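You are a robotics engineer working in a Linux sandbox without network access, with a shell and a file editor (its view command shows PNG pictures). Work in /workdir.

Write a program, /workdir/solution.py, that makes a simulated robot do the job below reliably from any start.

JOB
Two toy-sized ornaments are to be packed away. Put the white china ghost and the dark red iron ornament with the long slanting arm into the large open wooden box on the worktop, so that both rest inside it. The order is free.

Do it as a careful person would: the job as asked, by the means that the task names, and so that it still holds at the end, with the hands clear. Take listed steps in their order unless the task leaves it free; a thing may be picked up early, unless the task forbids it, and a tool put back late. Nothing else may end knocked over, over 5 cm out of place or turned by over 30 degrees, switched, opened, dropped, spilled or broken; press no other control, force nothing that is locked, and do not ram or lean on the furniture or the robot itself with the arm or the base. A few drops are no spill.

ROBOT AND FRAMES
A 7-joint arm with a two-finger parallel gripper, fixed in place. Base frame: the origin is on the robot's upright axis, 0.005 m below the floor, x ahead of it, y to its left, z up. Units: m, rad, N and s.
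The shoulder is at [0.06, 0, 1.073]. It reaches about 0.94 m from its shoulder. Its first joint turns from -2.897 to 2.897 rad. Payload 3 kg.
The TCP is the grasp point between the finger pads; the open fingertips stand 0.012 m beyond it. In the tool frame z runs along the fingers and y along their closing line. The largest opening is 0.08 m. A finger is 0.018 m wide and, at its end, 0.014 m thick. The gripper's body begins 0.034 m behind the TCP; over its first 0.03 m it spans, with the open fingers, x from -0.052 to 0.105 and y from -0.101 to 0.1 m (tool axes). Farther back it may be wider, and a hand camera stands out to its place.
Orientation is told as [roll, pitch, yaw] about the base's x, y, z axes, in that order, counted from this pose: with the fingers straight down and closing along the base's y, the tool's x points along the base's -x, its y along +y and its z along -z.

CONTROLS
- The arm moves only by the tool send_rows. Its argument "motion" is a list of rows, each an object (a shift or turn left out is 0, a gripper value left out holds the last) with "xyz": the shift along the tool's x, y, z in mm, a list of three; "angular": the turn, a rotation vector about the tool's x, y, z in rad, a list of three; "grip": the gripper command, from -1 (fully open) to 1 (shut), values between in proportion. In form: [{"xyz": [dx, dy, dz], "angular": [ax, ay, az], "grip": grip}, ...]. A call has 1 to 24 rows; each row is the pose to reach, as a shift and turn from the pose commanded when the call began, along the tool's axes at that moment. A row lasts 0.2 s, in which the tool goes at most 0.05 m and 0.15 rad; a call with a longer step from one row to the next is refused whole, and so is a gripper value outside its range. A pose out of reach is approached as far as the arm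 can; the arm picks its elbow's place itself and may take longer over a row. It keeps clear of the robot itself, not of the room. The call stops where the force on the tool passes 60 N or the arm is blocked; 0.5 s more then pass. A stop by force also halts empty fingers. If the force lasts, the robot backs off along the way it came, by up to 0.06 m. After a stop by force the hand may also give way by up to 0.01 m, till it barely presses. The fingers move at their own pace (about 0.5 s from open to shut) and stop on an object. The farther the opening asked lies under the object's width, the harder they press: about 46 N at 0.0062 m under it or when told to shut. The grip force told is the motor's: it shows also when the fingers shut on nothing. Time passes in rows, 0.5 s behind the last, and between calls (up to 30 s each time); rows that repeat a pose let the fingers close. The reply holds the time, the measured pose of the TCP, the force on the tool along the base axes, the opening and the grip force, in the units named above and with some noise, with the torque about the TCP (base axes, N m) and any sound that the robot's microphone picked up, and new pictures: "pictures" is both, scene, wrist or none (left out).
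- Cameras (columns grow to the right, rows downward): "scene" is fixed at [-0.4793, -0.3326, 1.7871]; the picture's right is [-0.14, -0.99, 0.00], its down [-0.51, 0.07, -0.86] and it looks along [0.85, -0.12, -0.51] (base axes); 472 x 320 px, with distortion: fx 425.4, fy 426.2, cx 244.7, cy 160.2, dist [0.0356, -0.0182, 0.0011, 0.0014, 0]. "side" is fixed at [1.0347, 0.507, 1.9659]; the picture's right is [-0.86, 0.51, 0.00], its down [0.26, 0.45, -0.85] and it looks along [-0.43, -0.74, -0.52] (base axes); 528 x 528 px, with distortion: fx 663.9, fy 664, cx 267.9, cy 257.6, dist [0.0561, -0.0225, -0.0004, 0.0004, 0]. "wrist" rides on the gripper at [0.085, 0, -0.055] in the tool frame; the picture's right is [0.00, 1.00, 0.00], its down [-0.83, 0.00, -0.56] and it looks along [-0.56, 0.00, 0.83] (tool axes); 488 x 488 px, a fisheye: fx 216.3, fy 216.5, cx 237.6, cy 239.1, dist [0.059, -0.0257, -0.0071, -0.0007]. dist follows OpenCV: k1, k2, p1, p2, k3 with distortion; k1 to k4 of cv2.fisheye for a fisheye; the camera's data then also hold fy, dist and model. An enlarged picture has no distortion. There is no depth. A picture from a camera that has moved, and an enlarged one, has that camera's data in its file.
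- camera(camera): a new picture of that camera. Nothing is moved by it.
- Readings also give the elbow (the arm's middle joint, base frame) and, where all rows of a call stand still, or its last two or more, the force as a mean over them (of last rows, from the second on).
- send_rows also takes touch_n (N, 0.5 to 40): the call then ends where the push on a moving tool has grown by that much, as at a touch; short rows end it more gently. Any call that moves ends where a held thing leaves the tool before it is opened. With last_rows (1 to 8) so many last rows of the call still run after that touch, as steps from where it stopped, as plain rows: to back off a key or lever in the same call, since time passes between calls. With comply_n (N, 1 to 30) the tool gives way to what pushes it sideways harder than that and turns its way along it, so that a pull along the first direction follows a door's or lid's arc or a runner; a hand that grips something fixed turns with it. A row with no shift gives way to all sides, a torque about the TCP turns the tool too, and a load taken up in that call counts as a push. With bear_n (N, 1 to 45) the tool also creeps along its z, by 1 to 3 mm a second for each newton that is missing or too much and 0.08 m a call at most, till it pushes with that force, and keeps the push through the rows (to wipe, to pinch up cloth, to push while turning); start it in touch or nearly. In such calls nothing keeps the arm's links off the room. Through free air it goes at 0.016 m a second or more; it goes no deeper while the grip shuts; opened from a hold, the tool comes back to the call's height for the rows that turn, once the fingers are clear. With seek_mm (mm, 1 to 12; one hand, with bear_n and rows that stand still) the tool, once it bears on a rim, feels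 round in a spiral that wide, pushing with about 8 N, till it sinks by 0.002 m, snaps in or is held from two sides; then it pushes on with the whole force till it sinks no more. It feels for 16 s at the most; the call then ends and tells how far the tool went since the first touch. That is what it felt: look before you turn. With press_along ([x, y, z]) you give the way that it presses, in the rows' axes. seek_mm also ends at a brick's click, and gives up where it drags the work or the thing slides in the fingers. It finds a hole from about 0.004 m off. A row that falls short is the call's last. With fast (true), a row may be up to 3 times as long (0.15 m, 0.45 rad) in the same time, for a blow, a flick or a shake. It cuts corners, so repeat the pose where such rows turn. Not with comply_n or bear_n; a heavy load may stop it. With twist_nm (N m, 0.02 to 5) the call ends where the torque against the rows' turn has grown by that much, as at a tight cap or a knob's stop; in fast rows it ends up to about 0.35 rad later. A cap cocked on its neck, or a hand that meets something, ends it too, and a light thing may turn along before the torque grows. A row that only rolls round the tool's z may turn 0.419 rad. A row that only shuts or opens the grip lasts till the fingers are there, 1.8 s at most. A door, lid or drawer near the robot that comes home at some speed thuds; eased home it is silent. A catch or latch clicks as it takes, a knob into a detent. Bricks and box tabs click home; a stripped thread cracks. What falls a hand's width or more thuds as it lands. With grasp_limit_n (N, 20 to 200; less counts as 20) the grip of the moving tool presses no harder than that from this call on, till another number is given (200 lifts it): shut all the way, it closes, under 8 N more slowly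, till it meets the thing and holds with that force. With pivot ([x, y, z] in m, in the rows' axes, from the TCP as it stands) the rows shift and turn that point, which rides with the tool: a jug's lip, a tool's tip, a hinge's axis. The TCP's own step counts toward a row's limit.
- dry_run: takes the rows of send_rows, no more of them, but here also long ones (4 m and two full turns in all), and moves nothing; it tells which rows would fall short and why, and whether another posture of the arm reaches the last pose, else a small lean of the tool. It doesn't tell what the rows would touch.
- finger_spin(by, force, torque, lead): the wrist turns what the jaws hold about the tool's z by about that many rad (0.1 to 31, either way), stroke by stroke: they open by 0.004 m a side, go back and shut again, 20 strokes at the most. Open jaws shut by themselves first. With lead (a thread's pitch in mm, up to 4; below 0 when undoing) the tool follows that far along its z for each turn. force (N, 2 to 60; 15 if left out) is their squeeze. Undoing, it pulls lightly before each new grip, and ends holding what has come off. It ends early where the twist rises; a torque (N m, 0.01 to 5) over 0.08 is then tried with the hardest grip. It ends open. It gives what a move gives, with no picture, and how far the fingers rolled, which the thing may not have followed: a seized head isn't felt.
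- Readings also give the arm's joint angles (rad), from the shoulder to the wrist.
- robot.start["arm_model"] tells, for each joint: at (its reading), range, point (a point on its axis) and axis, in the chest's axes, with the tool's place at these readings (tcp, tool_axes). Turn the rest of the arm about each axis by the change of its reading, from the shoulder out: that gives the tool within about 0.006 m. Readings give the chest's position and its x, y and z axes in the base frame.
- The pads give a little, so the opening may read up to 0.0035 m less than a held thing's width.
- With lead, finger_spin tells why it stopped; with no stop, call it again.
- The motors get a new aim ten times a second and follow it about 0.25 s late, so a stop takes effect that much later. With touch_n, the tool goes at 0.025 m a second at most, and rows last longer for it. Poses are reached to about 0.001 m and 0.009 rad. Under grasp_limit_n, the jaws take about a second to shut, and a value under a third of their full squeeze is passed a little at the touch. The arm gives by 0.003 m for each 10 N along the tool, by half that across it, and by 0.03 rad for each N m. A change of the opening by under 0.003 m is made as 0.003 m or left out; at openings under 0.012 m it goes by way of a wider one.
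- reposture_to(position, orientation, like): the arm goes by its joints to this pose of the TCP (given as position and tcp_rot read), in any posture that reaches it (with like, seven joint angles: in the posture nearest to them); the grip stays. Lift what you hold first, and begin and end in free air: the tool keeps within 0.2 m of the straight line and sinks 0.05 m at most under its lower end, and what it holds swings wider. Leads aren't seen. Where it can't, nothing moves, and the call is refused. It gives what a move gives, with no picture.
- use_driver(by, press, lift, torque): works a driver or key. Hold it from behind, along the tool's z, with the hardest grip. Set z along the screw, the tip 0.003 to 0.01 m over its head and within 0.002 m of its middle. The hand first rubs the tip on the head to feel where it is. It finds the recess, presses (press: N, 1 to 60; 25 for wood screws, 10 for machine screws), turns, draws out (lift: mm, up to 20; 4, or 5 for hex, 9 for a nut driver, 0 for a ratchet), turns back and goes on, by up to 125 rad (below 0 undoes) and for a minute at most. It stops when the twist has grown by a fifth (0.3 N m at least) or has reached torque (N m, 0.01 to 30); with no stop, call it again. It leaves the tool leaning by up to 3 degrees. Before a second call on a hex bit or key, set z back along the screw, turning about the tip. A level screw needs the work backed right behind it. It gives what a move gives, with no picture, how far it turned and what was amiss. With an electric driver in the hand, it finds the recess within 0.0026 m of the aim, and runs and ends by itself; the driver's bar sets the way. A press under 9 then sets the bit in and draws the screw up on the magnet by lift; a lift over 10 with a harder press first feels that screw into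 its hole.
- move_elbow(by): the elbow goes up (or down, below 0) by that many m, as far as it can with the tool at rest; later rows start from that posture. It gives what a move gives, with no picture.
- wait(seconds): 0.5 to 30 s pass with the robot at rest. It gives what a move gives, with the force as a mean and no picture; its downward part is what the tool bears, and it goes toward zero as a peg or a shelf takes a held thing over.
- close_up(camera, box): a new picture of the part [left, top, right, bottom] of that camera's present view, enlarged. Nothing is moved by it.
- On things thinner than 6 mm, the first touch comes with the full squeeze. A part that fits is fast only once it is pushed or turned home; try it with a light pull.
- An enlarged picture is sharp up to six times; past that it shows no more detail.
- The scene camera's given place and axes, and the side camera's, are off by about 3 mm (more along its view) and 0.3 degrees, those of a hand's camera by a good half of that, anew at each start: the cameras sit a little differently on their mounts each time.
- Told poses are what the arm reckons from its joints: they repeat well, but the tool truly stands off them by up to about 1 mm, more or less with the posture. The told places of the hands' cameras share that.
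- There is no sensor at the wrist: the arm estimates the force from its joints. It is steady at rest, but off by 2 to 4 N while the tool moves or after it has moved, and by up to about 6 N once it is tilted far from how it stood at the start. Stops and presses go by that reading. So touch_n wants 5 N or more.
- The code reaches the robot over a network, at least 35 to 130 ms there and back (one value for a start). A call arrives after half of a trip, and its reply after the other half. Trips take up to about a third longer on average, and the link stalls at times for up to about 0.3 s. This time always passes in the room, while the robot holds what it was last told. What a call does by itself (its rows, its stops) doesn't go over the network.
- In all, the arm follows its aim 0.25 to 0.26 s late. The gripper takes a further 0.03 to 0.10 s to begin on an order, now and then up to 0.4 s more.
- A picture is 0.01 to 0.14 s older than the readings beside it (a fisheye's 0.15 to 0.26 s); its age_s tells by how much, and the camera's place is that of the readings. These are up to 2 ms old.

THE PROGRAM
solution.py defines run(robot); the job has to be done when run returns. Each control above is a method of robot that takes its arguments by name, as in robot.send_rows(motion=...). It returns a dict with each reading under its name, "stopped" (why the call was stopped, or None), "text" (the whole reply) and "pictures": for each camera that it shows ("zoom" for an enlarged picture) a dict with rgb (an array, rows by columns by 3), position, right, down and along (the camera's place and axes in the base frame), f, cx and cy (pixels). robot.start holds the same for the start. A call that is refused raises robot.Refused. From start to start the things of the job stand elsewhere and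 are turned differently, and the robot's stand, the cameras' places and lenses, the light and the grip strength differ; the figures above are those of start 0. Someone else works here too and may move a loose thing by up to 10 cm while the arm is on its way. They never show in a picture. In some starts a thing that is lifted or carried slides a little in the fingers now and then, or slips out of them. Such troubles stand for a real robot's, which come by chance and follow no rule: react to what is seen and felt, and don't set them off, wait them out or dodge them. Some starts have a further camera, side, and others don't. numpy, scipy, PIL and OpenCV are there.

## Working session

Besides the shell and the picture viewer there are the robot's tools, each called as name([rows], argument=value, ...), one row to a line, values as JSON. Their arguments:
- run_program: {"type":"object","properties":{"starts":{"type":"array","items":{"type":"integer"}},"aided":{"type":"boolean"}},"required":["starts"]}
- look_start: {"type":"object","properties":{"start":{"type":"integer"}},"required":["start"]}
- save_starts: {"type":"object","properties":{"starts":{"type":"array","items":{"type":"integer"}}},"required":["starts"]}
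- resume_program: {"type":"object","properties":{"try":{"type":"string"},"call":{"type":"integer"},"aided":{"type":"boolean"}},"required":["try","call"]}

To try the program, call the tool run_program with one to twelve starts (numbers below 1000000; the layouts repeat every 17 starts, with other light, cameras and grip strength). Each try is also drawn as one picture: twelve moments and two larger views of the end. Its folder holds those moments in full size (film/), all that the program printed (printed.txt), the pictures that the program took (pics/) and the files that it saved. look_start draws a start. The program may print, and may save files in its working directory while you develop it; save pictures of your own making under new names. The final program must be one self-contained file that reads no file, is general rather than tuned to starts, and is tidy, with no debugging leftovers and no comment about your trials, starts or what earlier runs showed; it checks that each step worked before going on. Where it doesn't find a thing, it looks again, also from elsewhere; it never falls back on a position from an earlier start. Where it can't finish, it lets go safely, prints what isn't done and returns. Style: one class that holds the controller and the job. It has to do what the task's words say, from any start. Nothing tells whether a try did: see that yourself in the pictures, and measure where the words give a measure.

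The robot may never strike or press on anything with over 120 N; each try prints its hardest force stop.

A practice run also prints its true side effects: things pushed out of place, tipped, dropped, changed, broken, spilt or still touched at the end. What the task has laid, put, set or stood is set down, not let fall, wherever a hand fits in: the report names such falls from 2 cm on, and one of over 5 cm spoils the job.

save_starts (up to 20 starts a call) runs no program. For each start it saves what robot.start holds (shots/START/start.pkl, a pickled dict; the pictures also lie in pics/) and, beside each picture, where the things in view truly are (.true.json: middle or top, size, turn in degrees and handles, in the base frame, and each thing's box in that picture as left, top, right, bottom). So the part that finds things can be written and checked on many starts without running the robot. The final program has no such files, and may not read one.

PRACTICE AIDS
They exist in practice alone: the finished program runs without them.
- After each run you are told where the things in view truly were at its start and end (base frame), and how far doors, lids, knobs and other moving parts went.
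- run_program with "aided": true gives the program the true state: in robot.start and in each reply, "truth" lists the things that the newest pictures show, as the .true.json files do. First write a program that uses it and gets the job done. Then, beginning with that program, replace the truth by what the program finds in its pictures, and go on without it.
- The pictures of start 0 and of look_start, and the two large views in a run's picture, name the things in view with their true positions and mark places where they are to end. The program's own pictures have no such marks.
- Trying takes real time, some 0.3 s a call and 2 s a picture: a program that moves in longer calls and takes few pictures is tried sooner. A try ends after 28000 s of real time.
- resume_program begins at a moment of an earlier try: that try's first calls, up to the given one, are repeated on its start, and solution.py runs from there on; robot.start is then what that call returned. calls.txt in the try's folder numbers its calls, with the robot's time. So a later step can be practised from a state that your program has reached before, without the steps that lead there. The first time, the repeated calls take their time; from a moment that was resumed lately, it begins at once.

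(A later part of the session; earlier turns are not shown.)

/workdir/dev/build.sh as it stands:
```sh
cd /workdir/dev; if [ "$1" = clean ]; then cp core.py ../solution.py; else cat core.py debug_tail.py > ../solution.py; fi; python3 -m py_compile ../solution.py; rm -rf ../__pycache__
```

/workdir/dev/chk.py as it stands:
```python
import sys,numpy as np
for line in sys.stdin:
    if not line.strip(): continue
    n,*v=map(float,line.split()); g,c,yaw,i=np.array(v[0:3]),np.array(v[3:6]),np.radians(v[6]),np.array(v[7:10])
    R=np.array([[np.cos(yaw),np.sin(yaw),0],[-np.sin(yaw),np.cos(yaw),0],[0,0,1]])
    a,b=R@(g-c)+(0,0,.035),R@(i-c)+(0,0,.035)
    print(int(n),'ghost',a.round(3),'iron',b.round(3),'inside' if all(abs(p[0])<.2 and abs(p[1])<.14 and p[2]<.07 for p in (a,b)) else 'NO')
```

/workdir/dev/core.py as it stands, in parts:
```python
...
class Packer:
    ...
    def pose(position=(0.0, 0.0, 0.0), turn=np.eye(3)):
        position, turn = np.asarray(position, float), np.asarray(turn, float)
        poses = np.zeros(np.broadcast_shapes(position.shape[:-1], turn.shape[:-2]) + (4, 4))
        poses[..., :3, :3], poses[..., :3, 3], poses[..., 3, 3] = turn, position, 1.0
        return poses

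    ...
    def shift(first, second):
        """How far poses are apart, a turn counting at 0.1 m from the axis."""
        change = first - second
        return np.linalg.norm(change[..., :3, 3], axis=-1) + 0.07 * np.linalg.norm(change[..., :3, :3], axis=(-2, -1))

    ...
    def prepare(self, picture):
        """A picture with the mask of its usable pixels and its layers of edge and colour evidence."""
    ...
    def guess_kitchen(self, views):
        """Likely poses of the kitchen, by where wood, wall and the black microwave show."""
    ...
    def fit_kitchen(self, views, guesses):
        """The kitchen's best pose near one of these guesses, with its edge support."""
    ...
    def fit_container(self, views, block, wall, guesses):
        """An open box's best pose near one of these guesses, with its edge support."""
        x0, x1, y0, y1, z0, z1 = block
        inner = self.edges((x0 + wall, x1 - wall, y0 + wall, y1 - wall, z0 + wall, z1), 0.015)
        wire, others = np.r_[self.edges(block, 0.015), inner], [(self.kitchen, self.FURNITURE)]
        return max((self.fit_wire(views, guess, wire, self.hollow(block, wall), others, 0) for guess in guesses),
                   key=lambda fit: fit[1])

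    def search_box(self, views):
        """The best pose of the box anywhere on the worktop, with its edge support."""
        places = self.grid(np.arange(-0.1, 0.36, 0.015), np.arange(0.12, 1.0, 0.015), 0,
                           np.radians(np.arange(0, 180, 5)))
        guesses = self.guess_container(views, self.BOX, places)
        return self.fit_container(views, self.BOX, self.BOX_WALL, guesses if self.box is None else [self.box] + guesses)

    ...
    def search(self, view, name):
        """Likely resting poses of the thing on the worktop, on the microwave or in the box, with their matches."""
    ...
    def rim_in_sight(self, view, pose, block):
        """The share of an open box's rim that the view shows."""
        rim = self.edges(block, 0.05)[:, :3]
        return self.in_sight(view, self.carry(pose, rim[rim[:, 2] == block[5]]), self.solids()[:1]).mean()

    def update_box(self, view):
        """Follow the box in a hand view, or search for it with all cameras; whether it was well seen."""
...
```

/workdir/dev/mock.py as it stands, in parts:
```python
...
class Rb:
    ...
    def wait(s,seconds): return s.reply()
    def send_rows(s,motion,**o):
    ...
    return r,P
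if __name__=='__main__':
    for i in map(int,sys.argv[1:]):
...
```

View /workdir/viz/s210.png

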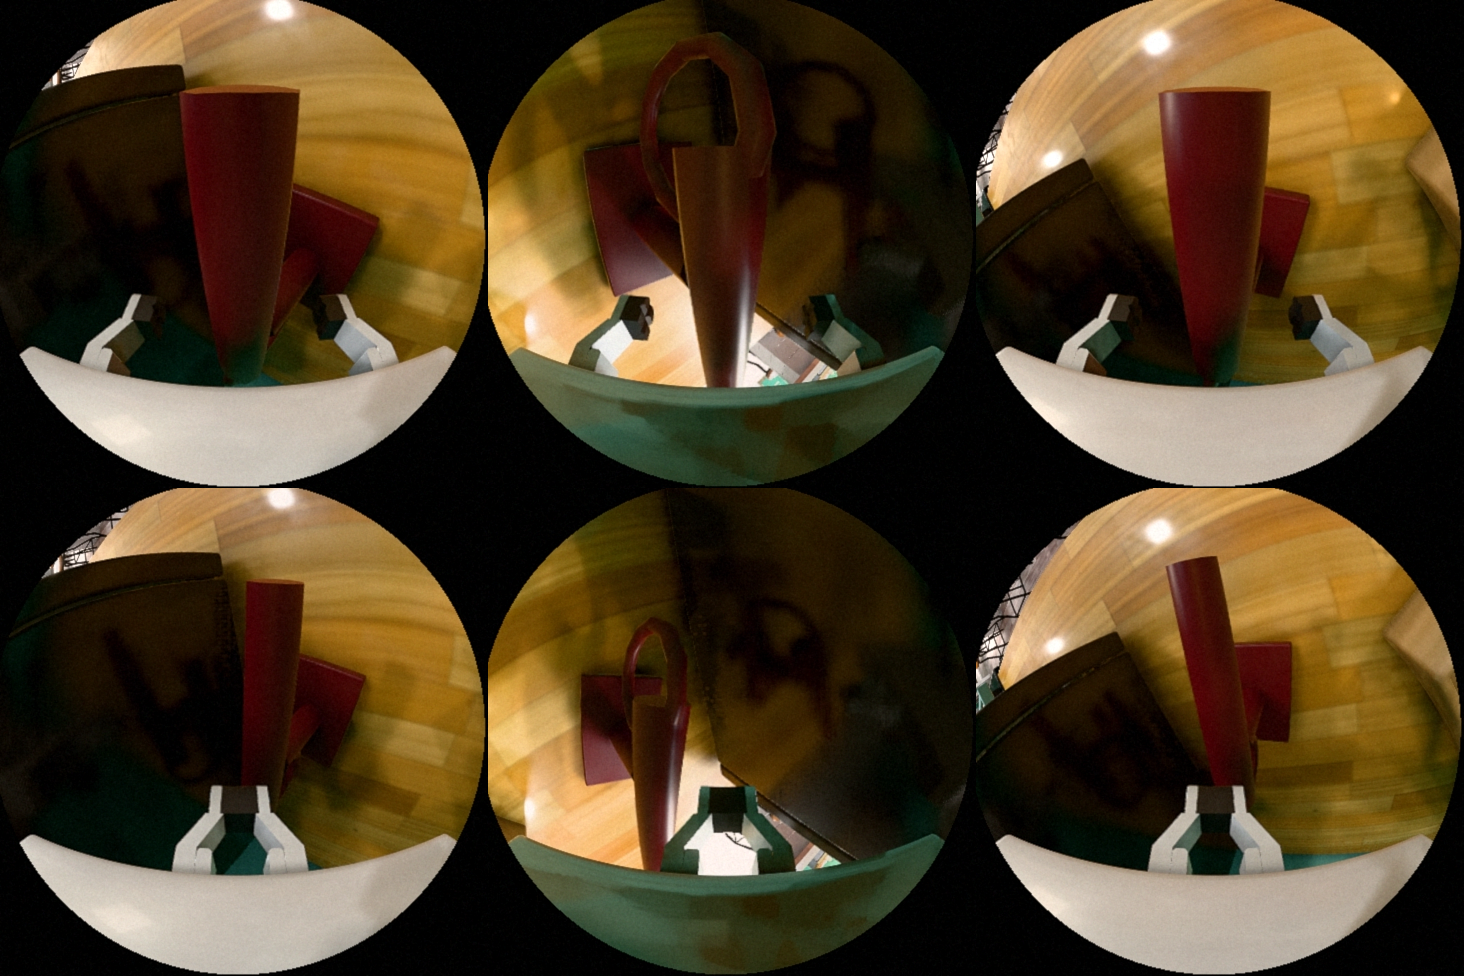

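```bash
cd /workdir && cat > solution.py <<'E'
import numpy as np
from scipy.spatial.transform import Rotation as R
def rep(robot, s, tag):
    r = robot.camera(camera="wrist")
    T=R.from_euler('xyz',s['tcp_rot']).as_matrix()@np.diag([-1,1,-1]); p=np.array(s['position'])
    for t in r['truth']:
        if t['name'].startswith('antique'):
            c=np.array(t['centre']); k=[v for kk,v in t.items() if 'turn' in kk or 'yaw' in kk][0]
            a=np.radians(k-90); x=np.array([np.cos(a),np.sin(a),0]); o=c-0.0085*x-(0,0,0.054)
            a0=o-0.049*x+(0,0,0.0825); ax=0.16*x+(0,0,0.011); ax/=np.linalg.norm(ax)
            d=a0-p; d-=ax*(d@ax)
            print(tag, 'z',p[2],'axis',(d@T*1000).round(1),'along',round((p-o)@x,3),'tilt',t.get('tilt'),'w',s['width'],s['grasp_force'],'F',s['force'], 'up',T[2].round(2), (s['stopped'] or '')[:40])
def run(robot):
    rep(robot, robot.start, 'grip')
    for i in range(5):
        s=robot.wait(seconds=0.5)
        T=R.from_euler('xyz',s['tcp_rot']).as_matrix()@np.diag([-1,1,-1])
        s=robot.send_rows(motion=[{"xyz":(T[2]*k*4.5).tolist()} for k in (1,2)])
        rep(robot,s,i)
E
```

```text
(no output)
```

resume_program(try="018_start210", call=23, aided=true)

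```text
start 210: the program ran to its end; ended at 44 s after 16 calls; force stops 0; side effects: none; picture: runs/020_start210/film.png
truly, at the start (base frame, m): china ghost ornament middle [0.645, 0.233, 1.272], turned -23.0 degrees; fruit crate middle [0.166, 0.565, 0.946], turned 175.0 degrees; antique stirrer ornament middle [0.511, 0.355, 0.955], turned -55.0 degrees
truly, at the end (base frame, m): china ghost ornament middle [0.645, 0.233, 1.272], turned -23.0 degrees; fruit crate middle [0.166, 0.565, 0.946], turned 175.0 degrees; antique stirrer ornament middle [0.525, 0.338, 0.955], turned -51.0 degrees; little wooden tray middle [0.638, 0.188, 1.216], turned -41.0 degrees; cutlery chest top drawer middle [0.379, 0.349, 0.757], slid to 0.0 (shut 0.0, open 0.36); microwave door middle [0.638, 0.061, 1.057], turned to 0.0 degrees (shut 0.0, open 100.0)
truly, parts that move: microwave door turns from 0 (shut) to 100 (open) degrees: 0 at the start, 0 to 0 on the way, 0 at the end; cutlery chest top drawer slides from 0 (shut) to 360 (open) mm: 0 at the start, 0 to 0 on the way, 0 at the end; cutlery chest second drawer slides from 0 (shut) to 360 (open) mm: 0 at the start, 0 to 0 on the way, 0 at the end
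grip z 0.9916 axis [0.7 1.3 3.1] along 0.021 tilt 0 w 0.0274 47.7 F [-1.3, 0.3, 1.2] up [-0.07 -0.63 -0.78] 
0 z 0.9993 axis [0.5 1.5 2.6] along 0.02 tilt 0 w 0.0274 47.5 F [-0.8, 2.5, -2.0] up [-0.07 -0.63 -0.78] 
1 z 1.0091 axis [ 3.1 -2.9 29. ] along 0.018 tilt 0 w 0.0 37.6 F [-1.8, 2.4, -0.1] up [-0.07 -0.63 -0.77] stopped in row 2: the held thing left th
2 z 1.0182 axis [ 4.4  2.8 36. ] along 0.018 tilt 0 w 0.0 37.6 F [-0.3, -0.1, -1.8] up [-0.07 -0.63 -0.77] 
3 z 1.0268 axis [ 5.6  8.2 42.5] along 0.018 tilt 0 w 0.0 37.8 F [-1.3, 2.4, -0.6] up [-0.07 -0.63 -0.77] 
4 z 1.0361 axis [ 6.9 14.3 49.4] along 0.019 tilt 0 w 0.0 38.2 F [-0.3, 3.5, -1.3] up [-0.07 -0.63 -0.77]
```

resume_program(try="018_start211", call=32, aided=true)

```text
start 211: the program ran to its end; ended at 58 s after 16 calls; force stops 0; side effects: antique stirrer ornament was let fall 4 cm into its place; picture: runs/021_start211/film.png
truly, at the start (base frame, m): china ghost ornament middle [0.664, 0.251, 1.284], turned -97.0 degrees; fruit crate middle [0.361, 0.675, 0.958], turned 11.0 degrees; antique stirrer ornament middle [0.325, 0.232, 0.968], turned -129.0 degrees; little wooden tray middle [0.651, 0.218, 1.228], turned -46.0 degrees
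truly, at the end (base frame, m): china ghost ornament middle [0.664, 0.251, 1.284], turned -97.0 degrees; fruit crate middle [0.361, 0.675, 0.958], turned 11.0 degrees; antique stirrer ornament middle [0.41, 0.209, 0.968], turned -128.0 degrees; microwave door middle [0.641, 0.091, 1.069], turned to 0.0 degrees (shut 0.0, open 100.0); little wooden tray middle [0.651, 0.218, 1.228], turned -46.0 degrees; cutlery chest top drawer middle [0.407, 0.399, 0.769], slid to 0.0 (shut 0.0, open 0.36)
truly, parts that move: microwave door turns from 0 (shut) to 100 (open) degrees: 0 at the start, 0 to 0 on the way, 0 at the end; cutlery chest top drawer slides from 0 (shut) to 360 (open) mm: 0 at the start, 0 to 0 on the way, 0 at the end; cutlery chest second drawer slides from 0 (shut) to 360 (open) mm: 0 at the start, 0 to 0 on the way, 0 at the end; pan cupboard drawer slides from 0 (shut) to 360 (open) mm: 0 at the start, 0 to 0 on the way, 0 at the end
grip z 0.9986 axis [-0.4  0.4 -1.7] along 0.006 tilt 0 w 0.027 55.2 F [-0.1, 0.6, 2.9] up [-0.16 -0.12 -0.98] 
0 z 1.0086 axis [-0.4  0.  -1.7] along 0.006 tilt 0 w 0.027 55.7 F [0.6, 0.3, -0.7] up [-0.16 -0.12 -0.98] 
1 z 1.0174 axis [-0.2  0.6 -0.9] along 0.006 tilt 0 w 0.027 55.5 F [0.7, 1.0, -0.7] up [-0.16 -0.13 -0.98] 
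2 z 1.0264 axis [-0.2 -0.  -0.9] along 0.006 tilt 0 w 0.027 55.6 F [0.2, 1.2, -0.9] up [-0.16 -0.12 -0.98] 
3 z 1.0349 axis [-0.3  0.1 -1.4] along 0.006 tilt 0 w 0.027 56.0 F [0.4, 1.0, -0.5] up [-0.16 -0.13 -0.98] 
4 z 1.0438 axis [ 9.5  5.6 40. ] along 0.034 tilt 0 w 0.0 42.8 F [0.1, 1.4, 1.5] up [-0.16 -0.12 -0.98] stopped in row 2: the held thing left th
```

```bash
cd /workdir && bash dev/build.sh clean && cat > dev/d3.py <<'E'
import glob,re,os,json,numpy as np
for d in sorted(glob.glob('/workdir/runs/*')):
    f=d+'/log.txt'
    if not os.path.exists(f): continue
    L=open(f).read().split('\n')
    for i,l in enumerate(L):
        m=re.search(r'SETBACK.*the (\w+) slipped',l)
        if m:
            n=m.group(1)
            j=max(k for k in range(i) if L[k].startswith('PICK'))
            forced=any(x.startswith('DROP') for x in L[j:i])
            put=[k for k in range(j,i) if L[k].startswith('PUT')]
            again=any(x.startswith('PICK '+n) for x in L[i:])
            print(os.path.basename(d),n,'forced' if forced else 'natural','calls after PUT',(i-put[0]-2) if put else 'lift','repicked' if again else 'LEFT')
E
python3 dev/d3.py
```

```text
010_start17 iron natural calls after PUT 2 repicked
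010_start18 iron natural calls after PUT lift repicked
010_start19 iron natural calls after PUT lift repicked
010_start22 iron natural calls after PUT lift repicked
010_start22 iron natural calls after PUT 1 repicked
010_start22 ghost natural calls after PUT lift repicked
010_start22 ghost natural calls after PUT lift repicked
010_start22 iron natural calls after PUT lift repicked
010_start23 ghost natural calls after PUT 1 repicked
011_start20 iron forced calls after PUT 5 LEFT
011_start20 ghost forced calls after PUT 5 LEFT
011_start23 iron forced calls after PUT 2 repicked
011_start23 iron forced calls after PUT 5 repicked
011_start23 iron natural calls after PUT 1 repicked
011_start23 ghost natural calls after PUT 1 repicked
011_start23 ghost forced calls after PUT 4 repicked
011_start26 iron forced calls after PUT 4 repicked
011_start26 iron forced calls after PUT 3 repicked
011_start26 ghost forced calls after PUT 4 repicked
011_start26 ghost forced calls after PUT 6 repicked
011_start27 iron forced calls after PUT 6 repicked
011_start27 iron forced calls after PUT 5 LEFT
011_start27 ghost forced calls after PUT 4 repicked
011_start27 ghost forced calls after PUT 4 LEFT
011_start28 iron forced calls after PUT 4 repicked
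011_start28 iron forced calls after PUT 4 repicked
011_start28 ghost forced calls after PUT 5 repicked
011_start28 ghost forced calls after PUT 5 LEFT
011_start29 iron forced calls after PUT 3 repicked
011_start29 iron forced calls after PUT 4 LEFT
011_start29 ghost forced calls after PUT 3 repicked
011_start29 ghost forced calls after PUT 3 repicked
011_start30 iron forced calls after PUT 5 repicked
011_start30 iron forced calls after PUT 5 LEFT
011_start30 ghost forced calls after PUT 3 repicked
011_start30 ghost forced calls after PUT 5 repicked
011_start31 iron forced calls after PUT 5 repicked
011_start31 iron forced calls after PUT 5 LEFT
011_start31 ghost forced calls after PUT 5 repicked
011_start31 ghost forced calls after PUT 3 repicked
012_start26 iron forced calls after PUT 4 repicked
012_start26 iron forced calls after PUT 4 repicked
012_start26 ghost forced calls after PUT 5 repicked
012_start26 ghost forced calls after PUT 3 repicked
012_start28 iron forced calls after PUT 3 repicked
012_start28 iron forced calls after PUT 5 LEFT
012_start28 ghost forced calls after PUT 5 LEFT
012_start29 iron forced calls after PUT 2 repicked
012_start29 iron forced calls after PUT 4 repicked
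012_start29 ghost forced calls after PUT 4 repicked
012_start29 ghost forced calls after PUT 3 repicked
012_start32 iron natural calls after PUT lift repicked
012_start32 iron natural calls after PUT 1 repicked
012_start32 ghost forced calls after PUT 3 repicked
012_start32 ghost forced calls after PUT 5 LEFT
012_start32 iron natural calls after PUT lift repicked
012_start32 iron forced calls after PUT 3 repicked
012_start33 iron natural calls after PUT lift repicked
012_start33 iron forced calls after PUT 4 repicked
012_start33 ghost natural calls after PUT 1 repicked
012_start33 ghost forced calls after PUT 3 repicked
012_start33 ghost natural calls after PUT lift repicked
012_start33 iron natural calls after PUT lift repicked
012_start33 iron forced calls after PUT 4 repicked
012_start34 iron forced calls after PUT 4 repicked
012_start34 iron forced calls after PUT 3 repicked
012_start34 ghost forced calls after PUT 4 repicked
012_start34 ghost forced calls after PUT 3 repicked
012_start35 iron forced calls after PUT 5 repicked
012_start35 iron forced calls after PUT 4 LEFT
012_start35 ghost forced calls after PUT 4 LEFT
012_start36 iron forced calls after PUT 3 repicked
012_start36 iron forced calls after PUT 3 repicked
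012_start36 ghost forced calls after PUT 3 repicked
012_start36 ghost forced calls after PUT 4 LEFT
014_start112 iron natural calls after PUT lift repicked
014_start112 iron natural calls after PUT lift repicked
017_start112 ghost natural calls after PUT lift repicked
019_start211 ghost natural calls after PUT lift repicked
```

```bash
cd /workdir && cmp solution.py runs/018_start200/solution.py && echo same && grep -nE "open\(|pickle|truth|imwrite|import " solution.py; grep -niE "#.*(start [0-9]|trial|earlier run)" solution.py
```

```text
same
7:import itertools
9:import cv2
10:import numpy as np
11:from scipy.ndimage import gaussian_filter
12:from scipy.spatial import ConvexHull
13:from scipy.spatial.transform import Rotation
```

run_program(starts=[212,213,214,215,216,31415,271828,654321,777001,90210,123456,808080])

```text
start 212: the program ran to its end; ended at 119 s after 81 calls; force stops 0; side effects: none; picture: runs/022_start212/film.png
truly, at the start (base frame, m): china ghost ornament middle [0.692, -0.318, 1.286], turned -70.0 degrees; fruit crate middle [0.647, 0.299, 0.96], turned -56.0 degrees; antique stirrer ornament middle [0.481, -0.124, 0.969], turned 169.0 degrees
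truly, at the end (base frame, m): china ghost ornament middle [0.65, 0.41, 0.989], turned -12.0 degrees; fruit crate middle [0.647, 0.299, 0.96], turned -56.0 degrees; antique stirrer ornament middle [0.694, 0.225, 0.978], turned -101.0 degrees; iron spider ornament middle [0.799, 0.045, 1.505], turned 5.0 degrees
truly, parts that move: microwave door turns from 0 (shut) to 100 (open) degrees: 0 at the start, 0 to 0 on the way, 0 at the end; cutlery chest top drawer slides from 0 (shut) to 360 (open) mm: 0 at the start, 0 to 0 on the way, 0 at the end; cutlery chest second drawer slides from 0 (shut) to 360 (open) mm: 0 at the start, 0 to 0 on the way, 0 at the end; baking cupboard right drawer slides from 0 (shut) to 360 (open) mm: 0 at the start, 0 to 0 on the way, 0 at the end; microwave turntable turns from 0 (shut) to 360 (open) degrees: 0 at the start, 0 to 0 on the way, 0 at the end; microwave timer dial turns from 0 (shut) to 240 (open) degrees: 0 at the start, 0 to 0 on the way, 0 at the end
Setback: the iron is not where the hand expected it.
Both ornaments rest in the box.

start 213: the program ran to its end; ended at 149 s after 97 calls; force stops 0; side effects: none; picture: runs/022_start213/film.png
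truly, at the start (base frame, m): china ghost ornament middle [0.655, 0.16, 1.286], turned -61.0 degrees; fruit crate middle [0.322, 0.646, 0.96], turned 168.0 degrees; antique stirrer ornament middle [0.521, 0.36, 0.969], turned 146.0 degrees; iron spider ornament middle [0.556, 0.488, 1.505], turned 40.0 degrees
truly, at the end (base frame, m): china ghost ornament middle [0.385, 0.664, 0.989], turned -16.0 degrees; fruit crate middle [0.322, 0.646, 0.96], turned 168.0 degrees; antique stirrer ornament middle [0.2, 0.668, 0.978], turned -35.0 degrees; driftwood ornament middle [0.354, 0.809, 1.622], turned 40.0 degrees; iron spider ornament middle [0.556, 0.488, 1.505], turned 40.0 degrees
truly, parts that move: microwave door turns from 0 (shut) to 100 (open) degrees: 0 at the start, 0 to 0 on the way, 0 at the end; microwave turntable turns from 0 (shut) to 360 (open) degrees: 0 at the start, 0 to 0 on the way, 0 at the end
Setback: the iron is no longer where it was.
Both ornaments rest in the box.

start 214: the program ran to its end; ended at 123 s after 79 calls; force stops 0; side effects: none; picture: runs/022_start214/film.png
truly, at the start (base frame, m): china ghost ornament middle [0.276, -0.63, 1.276], turned 153.0 degrees; fruit crate middle [0.791, -0.326, 0.95], turned -130.0 degrees; antique stirrer ornament middle [0.44, -0.265, 0.96], turned -56.0 degrees
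truly, at the end (base frame, m): china ghost ornament middle [0.83, -0.243, 0.979], turned -147.0 degrees; fruit crate middle [0.791, -0.326, 0.95], turned -130.0 degrees; antique stirrer ornament middle [0.715, -0.416, 0.969], turned -146.0 degrees; iron spider ornament middle [0.604, -0.466, 1.496], turned -39.0 degrees; driftwood ornament middle [0.878, -0.205, 1.612], turned -39.0 degrees
truly, parts that move: cutlery chest top drawer slides from 0 (shut) to 360 (open) mm: 0 at the start, 0 to 0 on the way, 0 at the end; microwave door turns from 0 (shut) to 100 (open) degrees: 0 at the start, 0 to 0 on the way, 0 at the end; baking cupboard right drawer slides from 0 (shut) to 360 (open) mm: 0 at the start, 0 to 0 on the way, 0 at the end; microwave turntable turns from 0 (shut) to 360 (open) degrees: 0 at the start, 0 to 0 on the way, -0 at the end
Both ornaments rest in the box.

start 215: the program ran to its end; ended at 284 s after 197 calls; force stops 0; side effects: none; picture: runs/022_start215/film.png
truly, at the start (base frame, m): china ghost ornament middle [0.601, 0.36, 1.29], turned -94.0 degrees; fruit crate middle [0.252, 0.786, 0.964], turned -36.0 degrees; antique stirrer ornament middle [0.332, 0.355, 0.973], turned 44.0 degrees
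truly, at the end (base frame, m): china ghost ornament middle [0.318, 0.771, 0.993], turned -36.0 degrees; fruit crate middle [0.252, 0.788, 0.964], turned -36.0 degrees; antique stirrer ornament middle [0.181, 0.843, 0.982], turned 98.0 degrees; iron spider ornament middle [0.48, 0.693, 1.509], turned 39.0 degrees; teaspoon middle [0.169, 0.583, 0.758], turned 38.0 degrees; teaspoon middle [0.194, 0.55, 0.758], turned 40.0 degrees; cutlery chest top drawer middle [0.295, 0.505, 0.774], slid to 0.0621 (shut 0.0, open 0.36); teaspoon middle [0.221, 0.519, 0.758], turned 38.0 degrees
truly, parts that move: microwave door turns from 0 (shut) to 100 (open) degrees: 0 at the start, 0 to 0 on the way, 0 at the end; cutlery chest top drawer slides from 0 (shut) to 360 (open) mm: 62.1 at the start, 62.1 to 62.1 on the way, 62.1 at the end; cutlery chest second drawer slides from 0 (shut) to 360 (open) mm: 0 at the start, 0 to 0 on the way, 0 at the end; baking cupboard right drawer slides from 0 (shut) to 360 (open) mm: 0 at the start, 0 to 0 on the way, 0 at the end; microwave turntable turns from 0 (shut) to 360 (open) degrees: 0 at the start, 0 to 0 on the way, 0 at the end
Setback: the iron is no longer where it was.
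Setback: the iron slipped out of the fingers.
Setback: the iron slipped out of the fingers.
Setback: the iron slipped out of the fingers.
Setback: the iron slipped out of the fingers.
Both ornaments rest in the box.

start 216: the program ran to its end; ended at 134 s after 89 calls; force stops 0; side effects: none; picture: runs/022_start216/film.png
truly, at the start (base frame, m): china ghost ornament middle [0.678, 0.156, 1.272], turned 22.0 degrees; fruit crate middle [0.21, 0.607, 0.946], turned 49.0 degrees; antique stirrer ornament middle [0.478, 0.377, 0.956], turned -36.0 degrees; little wooden tray middle [0.674, 0.2, 1.216], turned -44.0 degrees
truly, at the end (base frame, m): china ghost ornament middle [0.277, 0.634, 0.975], turned 68.0 degrees; fruit crate middle [0.21, 0.607, 0.946], turned 49.0 degrees; antique stirrer ornament middle [0.13, 0.556, 0.965], turned 7.0 degrees; driftwood ornament middle [0.306, 0.834, 1.608], turned 46.0 degrees; iron spider ornament middle [0.54, 0.537, 1.492], turned 46.0 degrees
truly, parts that move: microwave door turns from 0 (shut) to 100 (open) degrees: 0 at the start, 0 to 0 on the way, 0 at the end; cutlery chest top drawer slides from 0 (shut) to 360 (open) mm: 0 at the start, 0 to 0 on the way, 0 at the end; cutlery chest second drawer slides from 0 (shut) to 360 (open) mm: 0 at the start, 0 to 0 on the way, 0 at the end; baking cupboard right drawer slides from 0 (shut) to 360 (open) mm: 29.9 at the start, 29.9 to 29.9 on the way, 29.9 at the end; microwave turntable turns from 0 (shut) to 360 (open) degrees: 0 at the start, 0 to 0 on the way, -0 at the end; microwave timer dial turns from 0 (shut) to 240 (open) degrees: 0 at the start, 0 to 0 on the way, 0 at the end
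Setback: the iron is not where the hand expected it.
Both ornaments rest in the box.

start 31415: the program ran to its end; ended at 125 s after 85 calls; force stops 0; side effects: none; picture: runs/022_start31415/film.png
truly, at the start (base frame, m): china ghost ornament middle [0.573, -0.311, 1.281], turned -144.0 degrees; fruit crate middle [0.751, 0.338, 0.955], turned 175.0 degrees; antique stirrer ornament middle [0.576, 0.096, 0.964], turned 68.0 degrees
truly, at the end (base frame, m): china ghost ornament middle [0.869, 0.33, 0.984], turned -114.0 degrees; fruit crate middle [0.751, 0.338, 0.955], turned 175.0 degrees; antique stirrer ornament middle [0.663, 0.344, 0.973], turned 37.0 degrees; driftwood ornament middle [0.831, 0.387, 1.617], turned -3.0 degrees
truly, parts that move: cutlery chest top drawer slides from 0 (shut) to 360 (open) mm: 0 at the start, 0 to 0 on the way, 0 at the end; microwave door turns from 0 (shut) to 100 (open) degrees: 0 at the start, 0 to 0 on the way, 0 at the end; baking cupboard right drawer slides from 0 (shut) to 360 (open) mm: 0 at the start, 0 to 0 on the way, 0 at the end; cutlery chest second drawer slides from 0 (shut) to 360 (open) mm: 0 at the start, 0 to 0 on the way, 0 at the end
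Both ornaments rest in the box.

start 271828: the program ran to its end; ended at 120 s after 80 calls; force stops 0; side effects: none; picture: runs/022_start271828/film.png
truly, at the start (base frame, m): china ghost ornament middle [0.648, 0.245, 1.277], turned 159.0 degrees; fruit crate middle [0.186, 0.701, 0.951], turned -145.0 degrees; antique stirrer ornament middle [0.459, 0.322, 0.961], turned 109.0 degrees; iron spider ornament middle [0.508, 0.547, 1.497], turned 48.0 degrees
truly, at the end (base frame, m): china ghost ornament middle [0.121, 0.693, 0.98], turned -110.0 degrees; fruit crate middle [0.186, 0.701, 0.951], turned -145.0 degrees; antique stirrer ornament middle [0.285, 0.776, 0.97], turned -162.0 degrees; driftwood ornament middle [0.263, 0.836, 1.613], turned 48.0 degrees; iron spider ornament middle [0.508, 0.547, 1.497], turned 48.0 degrees
truly, parts that move: cutlery chest top drawer slides from 0 (shut) to 360 (open) mm: 0 at the start, 0 to 0 on the way, 0 at the end; microwave door turns from 0 (shut) to 100 (open) degrees: 0 at the start, 0 to 0 on the way, 0 at the end; cutlery chest second drawer slides from 0 (shut) to 360 (open) mm: 44.1 at the start, 44.1 to 44.1 on the way, 44.1 at the end; baking cupboard right drawer slides from 0 (shut) to 360 (open) mm: 0 at the start, 0 to 0 on the way, 0 at the end; microwave turntable turns from 0 (shut) to 360 (open) degrees: 0 at the start, 0 to 0 on the way, 0 at the end
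Both ornaments rest in the box.

start 654321: the program ran to its end; ended at 130 s after 87 calls; force stops 0; side effects: none; picture: runs/022_start654321/film.png
truly, at the start (base frame, m): china ghost ornament middle [0.692, -0.318, 1.286], turned -70.0 degrees; fruit crate middle [0.647, 0.299, 0.96], turned -56.0 degrees; antique stirrer ornament middle [0.481, -0.124, 0.969], turned 169.0 degrees
truly, at the end (base frame, m): china ghost ornament middle [0.742, 0.26, 0.989], turned -25.0 degrees; fruit crate middle [0.647, 0.299, 0.96], turned -56.0 degrees; antique stirrer ornament middle [0.586, 0.381, 0.978], turned -86.0 degrees; iron spider ornament middle [0.799, 0.045, 1.505], turned 5.0 degrees
truly, parts that move: microwave door turns from 0 (shut) to 100 (open) degrees: 0 at the start, 0 to 0 on the way, 0 at the end; cutlery chest top drawer slides from 0 (shut) to 360 (open) mm: 0 at the start, 0 to 0 on the way, 0 at the end; pan cupboard drawer slides from 0 (shut) to 360 (open) mm: 58.2 at the start, 58.2 to 58.2 on the way, 58.2 at the end; cutlery chest second drawer slides from 0 (shut) to 360 (open) mm: 0 at the start, 0 to 0 on the way, 0 at the end; baking cupboard right drawer slides from 0 (shut) to 360 (open) mm: 0 at the start, 0 to 0 on the way, 0 at the end; microwave turntable turns from 0 (shut) to 360 (open) degrees: 0 at the start, 0 to 0 on the way, 0 at the end; microwave timer dial turns from 0 (shut) to 240 (open) degrees: 0 at the start, 0 to 0 on the way, 0 at the end
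Both ornaments rest in the box.

start 777001: the program ran to its end; ended at 166 s after 113 calls; force stops 0; side effects: none; picture: runs/022_start777001/film.png
truly, at the start (base frame, m): china ghost ornament middle [0.573, -0.311, 1.281], turned -144.0 degrees; fruit crate middle [0.751, 0.338, 0.955], turned 175.0 degrees; antique stirrer ornament middle [0.576, 0.096, 0.964], turned 68.0 degrees; iron spider ornament middle [0.761, 0.015, 1.5], turned -3.0 degrees
truly, at the end (base frame, m): china ghost ornament middle [0.747, 0.306, 0.984], turned -129.0 degrees; fruit crate middle [0.751, 0.338, 0.955], turned 175.0 degrees; antique stirrer ornament middle [0.633, 0.347, 0.973], turned 158.0 degrees; iron spider ornament middle [0.761, 0.015, 1.5], turned -3.0 degrees
truly, parts that move: cutlery chest top drawer slides from 0 (shut) to 360 (open) mm: 0 at the start, 0 to 0 on the way, 0 at the end; microwave door turns from 0 (shut) to 100 (open) degrees: 0 at the start, 0 to 0 on the way, 0 at the end; baking cupboard right drawer slides from 0 (shut) to 360 (open) mm: 0 at the start, 0 to 0 on the way, 0 at the end; cutlery chest second drawer slides from 0 (shut) to 360 (open) mm: 0 at the start, 0 to 0 on the way, 0 at the end; microwave turntable turns from 0 (shut) to 360 (open) degrees: 0 at the start, 0 to 0 on the way, -0 at the end
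Setback: no clear place for the iron in the box.
Setback: no clear place for the iron in the box.
Setback: no clear place for the iron in the box.
Both ornaments rest in the box.

start 90210: the program ran to its end; ended at 177 s after 119 calls; force stops 0; side effects: none; picture: runs/022_start90210/film.png
truly, at the start (base frame, m): china ghost ornament middle [0.692, -0.318, 1.286], turned -70.0 degrees; fruit crate middle [0.647, 0.299, 0.96], turned -56.0 degrees; antique stirrer ornament middle [0.481, -0.124, 0.969], turned 169.0 degrees; little wooden tray middle [0.681, -0.297, 1.23], turned -85.0 degrees
truly, at the end (base frame, m): china ghost ornament middle [0.649, 0.407, 0.989], turned -10.0 degrees; fruit crate middle [0.647, 0.299, 0.96], turned -56.0 degrees; antique stirrer ornament middle [0.673, 0.21, 0.978], turned -104.0 degrees; iron spider ornament middle [0.799, 0.045, 1.505], turned 5.0 degrees
truly, parts that move: microwave door turns from 0 (shut) to 100 (open) degrees: 0 at the start, 0 to 0 on the way, 0 at the end; cutlery chest top drawer slides from 0 (shut) to 360 (open) mm: 0 at the start, 0 to 0 on the way, 0 at the end; pan cupboard drawer slides from 0 (shut) to 360 (open) mm: 58.2 at the start, 58.2 to 58.2 on the way, 58.2 at the end; cutlery chest second drawer slides from 0 (shut) to 360 (open) mm: 0 at the start, 0 to 0 on the way, 0 at the end; baking cupboard right drawer slides from 0 (shut) to 360 (open) mm: 0 at the start, 0 to 0 on the way, 0 at the end; microwave turntable turns from 0 (shut) to 360 (open) degrees: 0 at the start, 0 to 0 on the way, 0 at the end; microwave timer dial turns from 0 (shut) to 240 (open) degrees: 0 at the start, 0 to 0 on the way, 0 at the end
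Setback: the iron slipped out of the fingers.
Setback: the iron slipped out of the fingers.
Both ornaments rest in the box.

start 123456: the program ran to its end; ended at 183 s after 122 calls; force stops 0; side effects: none; picture: runs/022_start123456/film.png
truly, at the start (base frame, m): china ghost ornament middle [0.692, 0.179, 1.28], turned -58.0 degrees; fruit crate middle [0.353, 0.636, 0.954], turned 111.0 degrees; antique stirrer ornament middle [0.608, 0.403, 0.963], turned -55.0 degrees; iron spider ornament middle [0.541, 0.508, 1.499], turned 44.0 degrees
truly, at the end (base frame, m): china ghost ornament middle [0.362, 0.707, 0.983], turned -10.0 degrees; fruit crate middle [0.353, 0.636, 0.954], turned 111.0 degrees; antique stirrer ornament middle [0.393, 0.523, 0.972], turned -55.0 degrees; iron spider ornament middle [0.541, 0.508, 1.499], turned 44.0 degrees; cutlery chest top drawer middle [0.419, 0.346, 0.764], slid to 0.0 (shut 0.0, open 0.36)
truly, parts that move: microwave door turns from 0 (shut) to 100 (open) degrees: 0 at the start, 0 to 0 on the way, 0 at the end; cutlery chest top drawer slides from 0 (shut) to 360 (open) mm: 0 at the start, 0 to 0 on the way, 0 at the end; cutlery chest second drawer slides from 0 (shut) to 360 (open) mm: 0 at the start, 0 to 0 on the way, 0 at the end; microwave turntable turns from 0 (shut) to 360 (open) degrees: 0 at the start, 0 to 0 on the way, 0 at the end
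Setback: the iron is not where the hand expected it.
Setback: the iron slipped out of the fingers.
Both ornaments rest in the box.

start 808080: the program ran to its end; ended at 187 s after 123 calls; force stops 0; side effects: none; picture: runs/022_start808080/film.png
truly, at the start (base frame, m): china ghost ornament middle [0.692, 0.179, 1.28], turned -58.0 degrees; fruit crate middle [0.353, 0.636, 0.954], turned 111.0 degrees; antique stirrer ornament middle [0.608, 0.403, 0.963], turned -55.0 degrees; little wooden tray middle [0.665, 0.167, 1.224], turned -46.0 degrees; microwave door middle [0.656, 0.041, 1.065], turned to 0.0 degrees (shut 0.0, open 100.0)
truly, at the end (base frame, m): china ghost ornament middle [0.297, 0.617, 0.983], turned 50.0 degrees; fruit crate middle [0.353, 0.636, 0.954], turned 111.0 degrees; antique stirrer ornament middle [0.391, 0.52, 0.972], turned -53.0 degrees; driftwood ornament middle [0.315, 0.812, 1.616], turned 44.0 degrees; iron spider ornament middle [0.541, 0.508, 1.499], turned 44.0 degrees
truly, parts that move: microwave door turns from 0 (shut) to 100 (open) degrees: 0 at the start, 0 to 0 on the way, 0 at the end; cutlery chest top drawer slides from 0 (shut) to 360 (open) mm: 0 at the start, 0 to 0 on the way, 0 at the end; baking cupboard right drawer slides from 0 (shut) to 360 (open) mm: 0 at the start, 0 to 0 on the way, 0 at the end; microwave turntable turns from 0 (shut) to 360 (open) degrees: -0 at the start, -0 to -0 on the way, -0 at the end
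Setback: the iron is not where the hand expected it.
Setback: the ghost slipped out of the fingers.
Both ornaments rest in the box.
```

```bash
cd /workdir && python3 dev/chk.py <<'E'
212 0.65 0.41 0.989 0.647 0.299 0.96 -56 0.694 0.225 0.978
213 0.385 0.664 0.989 0.322 0.646 0.96 168 0.2 0.668 0.978
214 0.83 -0.243 0.979 0.791 -0.326 0.95 -130 0.715 -0.416 0.969
215 0.318 0.771 0.993 0.252 0.788 0.964 -36 0.181 0.843 0.982
216 0.277 0.634 0.975 0.21 0.607 0.946 49 0.13 0.556 0.965
31415 0.869 0.33 0.984 0.751 0.338 0.955 175 0.663 0.344 0.973
271828 0.121 0.693 0.98 0.186 0.701 0.951 -145 0.285 0.776 0.97
654321 0.742 0.26 0.989 0.647 0.299 0.96 -56 0.586 0.381 0.978
777001 0.747 0.306 0.984 0.751 0.338 0.955 175 0.633 0.347 0.973
90210 0.649 0.407 0.989 0.647 0.299 0.96 -56 0.673 0.21 0.978
123456 0.362 0.707 0.983 0.353 0.636 0.954 111 0.393 0.523 0.972
808080 0.297 0.617 0.983 0.353 0.636 0.954 111 0.391 0.52 0.972
E
awk '{printf "%s; ", $0}' runs/022_start777001/calls.txt | cut -c1-1300; ls runs/022_start777001/pics/*.png | xargs -n1 basename | tr '\n' ' '
```

```text
212 ghost [-0.09   0.065  0.064] iron [ 0.088 -0.002  0.053] inside
213 ghost [-0.058 -0.031  0.064] iron [0.124 0.004 0.053] inside
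214 ghost [-0.089 -0.023  0.064] iron [ 0.118 -0.     0.054] inside
215 ghost [0.063 0.025 0.064] iron [-0.09   0.003  0.053] inside
216 ghost [ 0.064 -0.033  0.064] iron [-0.091  0.027  0.054] inside
31415 ghost [-0.118 -0.002  0.064] iron [0.088 0.002 0.053] inside
271828 ghost [ 0.058 -0.031  0.064] iron [-0.124 -0.005  0.054] inside
654321 ghost [0.085 0.057 0.064] iron [-0.102 -0.005  0.053] inside
777001 ghost [0.001 0.032 0.064] iron [0.118 0.001 0.053] inside
90210 ghost [-0.088  0.062  0.064] iron [ 0.088 -0.028  0.053] inside
123456 ghost [ 0.063 -0.034  0.064] iron [-0.12   0.003  0.053] inside
808080 ghost [0.002 0.059 0.064] iron [-0.122  0.006  0.053] inside
1 4.1 s reposture_to; 2 5.4 s reposture_to; 3 6.6 s reposture_to; 4 7.9 s reposture_to; 5 8.9 s wait; 6 9.0 s camera; 7 11.4 s reposture_to; 8 12.7 s reposture_to; 9 14.0 s reposture_to; 10 15.3 s reposture_to; 11 17.0 s reposture_to; 12 18.0 s wait; 13 18.1 s camera; 14 22.2 s reposture_to; 15 23.5 s reposture_to; 16 24.8 s reposture_to; 17 25.9 s wait; 18 25.9 s camera; 19 26.2 s camera; 20 26.3 s camera; 21 31.1 s send_rows; 22 32.2 s wait; 23 32.2 s camera; 24 32.5 s camera; 25 32.6 s camera; 26 37.2 s send_rows; 27 38.2 s wait; 28 38.3 s camera; 29 40.2 s send_rows; 30 41.2 s send_rows; 31 42.8 s send_rows; 32 44.4 s send_rows; 33 48.1 s send_rows; 34 49.3 s send_rows; 35 50.8 s send_rows; 36 52.9 s send_rows; 37 55.9 s send_rows; 38 57.1 s reposture_to; 39 58.0 s reposture_to; 40 58.8 s reposture_to; 41 59.9 s wait; 42 60.0 s camera; 43 60.2 s camera; 44 60.3 s camera; 45 65.3 s reposture_to; 46 66.3 s reposture_to; 47 67.3 s reposture_to; 48 68.3 s wait; 49 68.4 s camera; 50 71.4 s send_rows; 51 72.5 s wait; 52 72.5 s camera; 53 75.3 s send_rows; 54 76.5 s wait; 55 76.6 s camera; 56 78.5 s send_rows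; 57 79.6 s send_rows; 58 81.2 s send_rows; 59 83.2 s reposture_to; 60 84.5 s reposture_to; 61 86.2 s reposture_to; 62 87.2 s wait; 63 87.3 s camera; 64 91.7 s send_rows; 65 95.
000_scene.png 000_side.png 000_wrist.png 007_wrist.png 016_wrist.png 022_wrist.png 023_scene.png 024_side.png 028_wrist.png 029_scene.png 030_side.png 034_wrist.png 051_wrist.png 052_scene.png 053_side.png 059_wrist.png 063_wrist.png 067_wrist.png 076_wrist.png 085_wrist.png 096_wrist.png 102_wrist.png 106_wrist.png 109_wrist.png 120_wrist.png 121_scene.png 122_side.png 130_wrist.png 136_wrist.png 
```

View /workdir/runs/022_start777001/film.png

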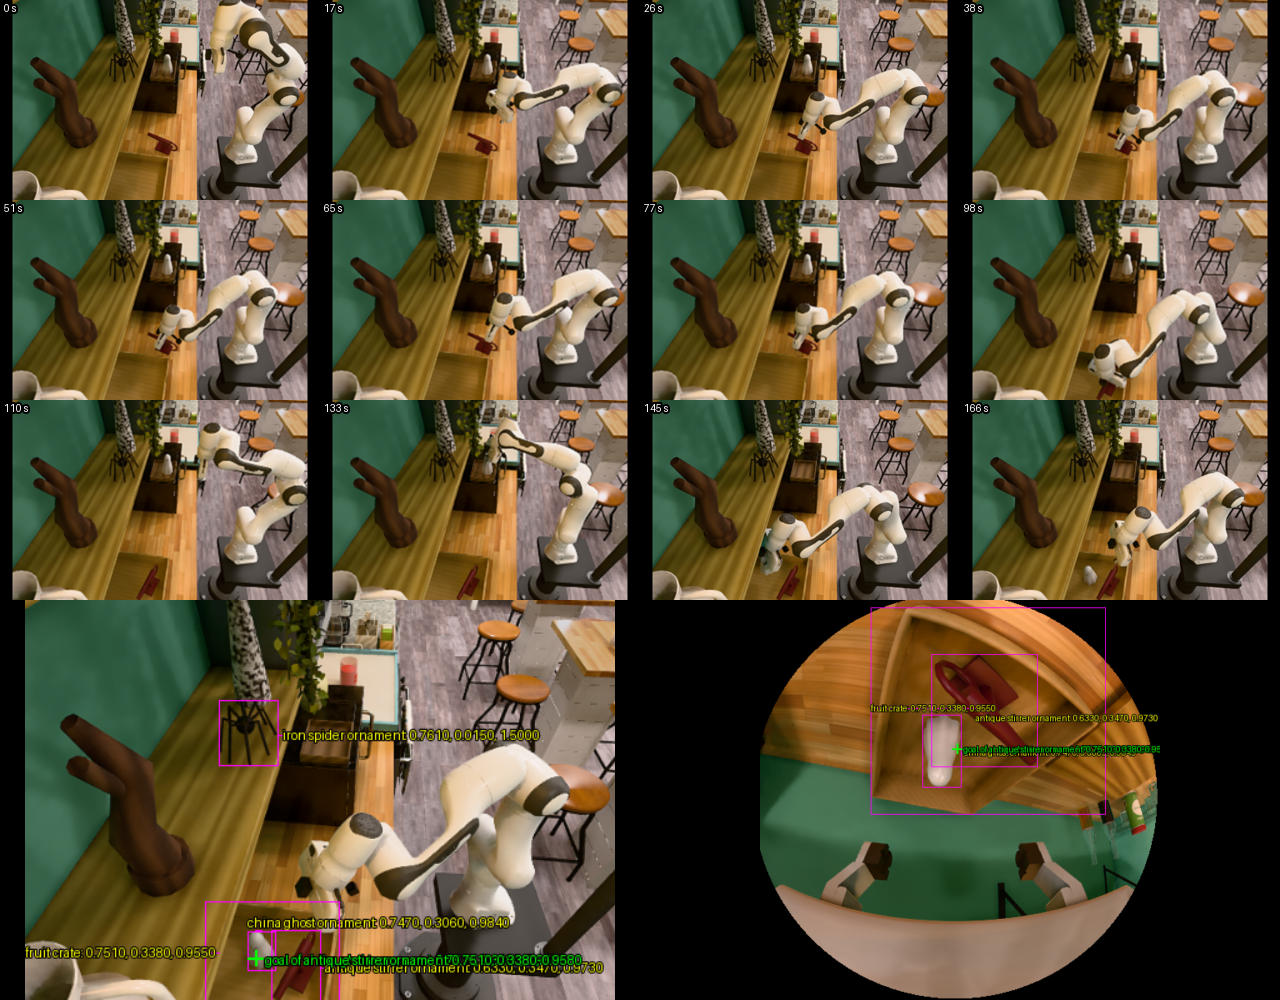

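```bash
cd /workdir/dev && export OMP_NUM_THREADS=1 OPENBLAS_NUM_THREADS=1 && cat ../runs/022_start777001/pics/022_wrist.json; echo; cat > rp.py <<'E'
import json,glob,sys,pickle,numpy as np,os
from PIL import Image
from scipy.spatial.transform import Rotation as R
import core
P=core.Packer
def load(f):
    j=json.load(open(f[:-4]+'.json')); j={k:(np.array(v) if isinstance(v,list) else v) for k,v in j.items()}
    j['rgb']=np.array(Image.open(f).convert('RGB')); j.setdefault('f',j.get('fx')); return j
def state(pic):
    y=pic['right']; 
    M=np.array([pic['right'],pic['down'],pic['along']]).T@np.array([[0,1,0],[-.829,0,-.559],[-.559,0,.829]])
    M=R.from_matrix(M).as_matrix()
    return dict(position=pic['position']-M@P.CAMERA,tcp_rot=R.from_matrix(M@P.FINGERS_DOWN).as_euler('xyz'),width=0.08)
class Rb: pass
def replay(d,verbose=True):
    rb=Rb(); rb.start=pickle.load(open('/workdir/shots/0/start.pkl','rb'))
    p=P(rb); fs=sorted(glob.glob(d+'/pics/*.png'))
    w0=load(d+'/pics/000_wrist.png'); p.state=state(w0)
    views=[p.prepare(load(f)) for f in fs[:3]]
    p.kitchen,s=p.fit_kitchen(views,p.guess_kitchen(views))
    p.tray=p.kitchen@p.pose(p.TRAY_SEAT); p.box,s=p.search_box(views)
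    first=True; out=[]
    for i,f in enumerate(fs):
        if i<3 or 'wrist' not in f: continue
        pic=load(f); p.state=state(pic); v=p.prepare(pic)
        fx=[g for g in fs[:i+3] if 'wrist' not in g][-2:]
        p.fixed_views=lambda: [p.prepare(load(g)) for g in fx]
        if first:
            p.kitchen=p.fit_kitchen(views+[v]*2,[p.kitchen])[0]; p.box[2,3]=p.kitchen[2,3]
        share=p.rim_in_sight(v,p.box,p.BOX); pose,sup=p.fit_container([v],p.BOX,p.BOX_WALL,[p.box]); sh=p.shift(pose,p.box)
        log=[]; sb=P.search_box
        def spy(vs):
            r=sb(p,vs); log.append((r[1].round(2),r[0][:2,3].round(3).tolist(),p.rim_in_sight(v,r[0],p.BOX).round(2))); return r
        p.search_box=spy; old=p.box.copy()
        ok=p.update_box(v); first=first and not ok
        row=(os.path.basename(f)[:3],'share %.2f sup %.2f shift %.3f'%(share,sup,sh),log,bool(ok),p.box[:3,3].round(3).tolist(),round(np.degrees(np.arctan2(p.box[1,0],p.box[0,0]))),'moved %.3f'%p.shift(old,p.box))
        out.append((row,p.shift(old,p.box),first))
        if verbose: print(*row)
    return out
if __name__=='__main__': replay('/workdir/runs/'+sys.argv[1])
E
python3 rp.py 022_start777001
```

```text
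{"position": [0.4688, 0.1186, 1.1277], "right": [0.3589, 0.9254, 0.1217], "down": [0.6429, -0.3396, 0.6866], "along": [0.6767, -0.1681, -0.7168], "f": 216.3, "cx": 237.6, "cy": 239.1, "fy": 216.5, "dist": [0.059, -0.0257, -0.0071, -0.0007], "model": "fisheye", "age_s": 0.17}
007 share 0.61 sup 0.44 shift 0.004 [] True [0.75, 0.334, 0.91] 175 moved 0.004
016 share 0.89 sup 0.41 shift 0.001 [] True [0.749, 0.333, 0.91] 175 moved 0.001
022 share 0.50 sup 0.33 shift 0.013 [(np.float64(0.29), [0.806, 0.683], np.float64(0.25))] False [0.806, 0.683, 0.91] 85 moved 0.494
028 share 0.14 sup 0.23 shift 0.046 [] False [0.806, 0.683, 0.91] 85 moved 0.000
034 share 0.00 sup 0.14 shift 0.067 [] False [0.806, 0.683, 0.91] 85 moved 0.000
051 share 0.36 sup 0.32 shift 0.035 [(np.float64(0.33), [0.747, 0.337], np.float64(0.68))] False [0.747, 0.337, 0.91] -4 moved 0.491
059 share 0.39 sup 0.34 shift 0.005 [] False [0.747, 0.337, 0.91] -4 moved 0.000
063 share 0.21 sup 0.26 shift 0.010 [] False [0.747, 0.337, 0.91] -4 moved 0.000
067 share 0.11 sup 0.16 shift 0.020 [] False [0.747, 0.337, 0.91] -4 moved 0.000
076 share 0.68 sup 0.30 shift 0.002 [] True [0.748, 0.337, 0.91] -5 moved 0.002
085 share 0.54 sup 0.34 shift 0.004 [] False [0.748, 0.337, 0.91] -5 moved 0.000
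096 share 0.21 sup 0.26 shift 0.009 [] False [0.748, 0.337, 0.91] -5 moved 0.000
102 share 1.00 sup 0.43 shift 0.006 [] True [0.75, 0.332, 0.91] -5 moved 0.006
106 share 1.00 sup 0.45 shift 0.001 [] True [0.75, 0.332, 0.91] -5 moved 0.001
109 share 0.82 sup 0.41 shift 0.003 [] True [0.752, 0.33, 0.91] -5 moved 0.003
120 share 0.61 sup 0.25 shift 0.006 [(np.float64(0.29), [0.749, 0.337], np.float64(0.61))] True [0.749, 0.337, 0.91] -5 moved 0.008
130 share 0.64 sup 0.36 shift 0.006 [] True [0.754, 0.336, 0.91] -4 moved 0.006
136 share 1.00 sup 0.43 shift 0.005 [] True [0.751, 0.337, 0.91] -5 moved 0.005
```

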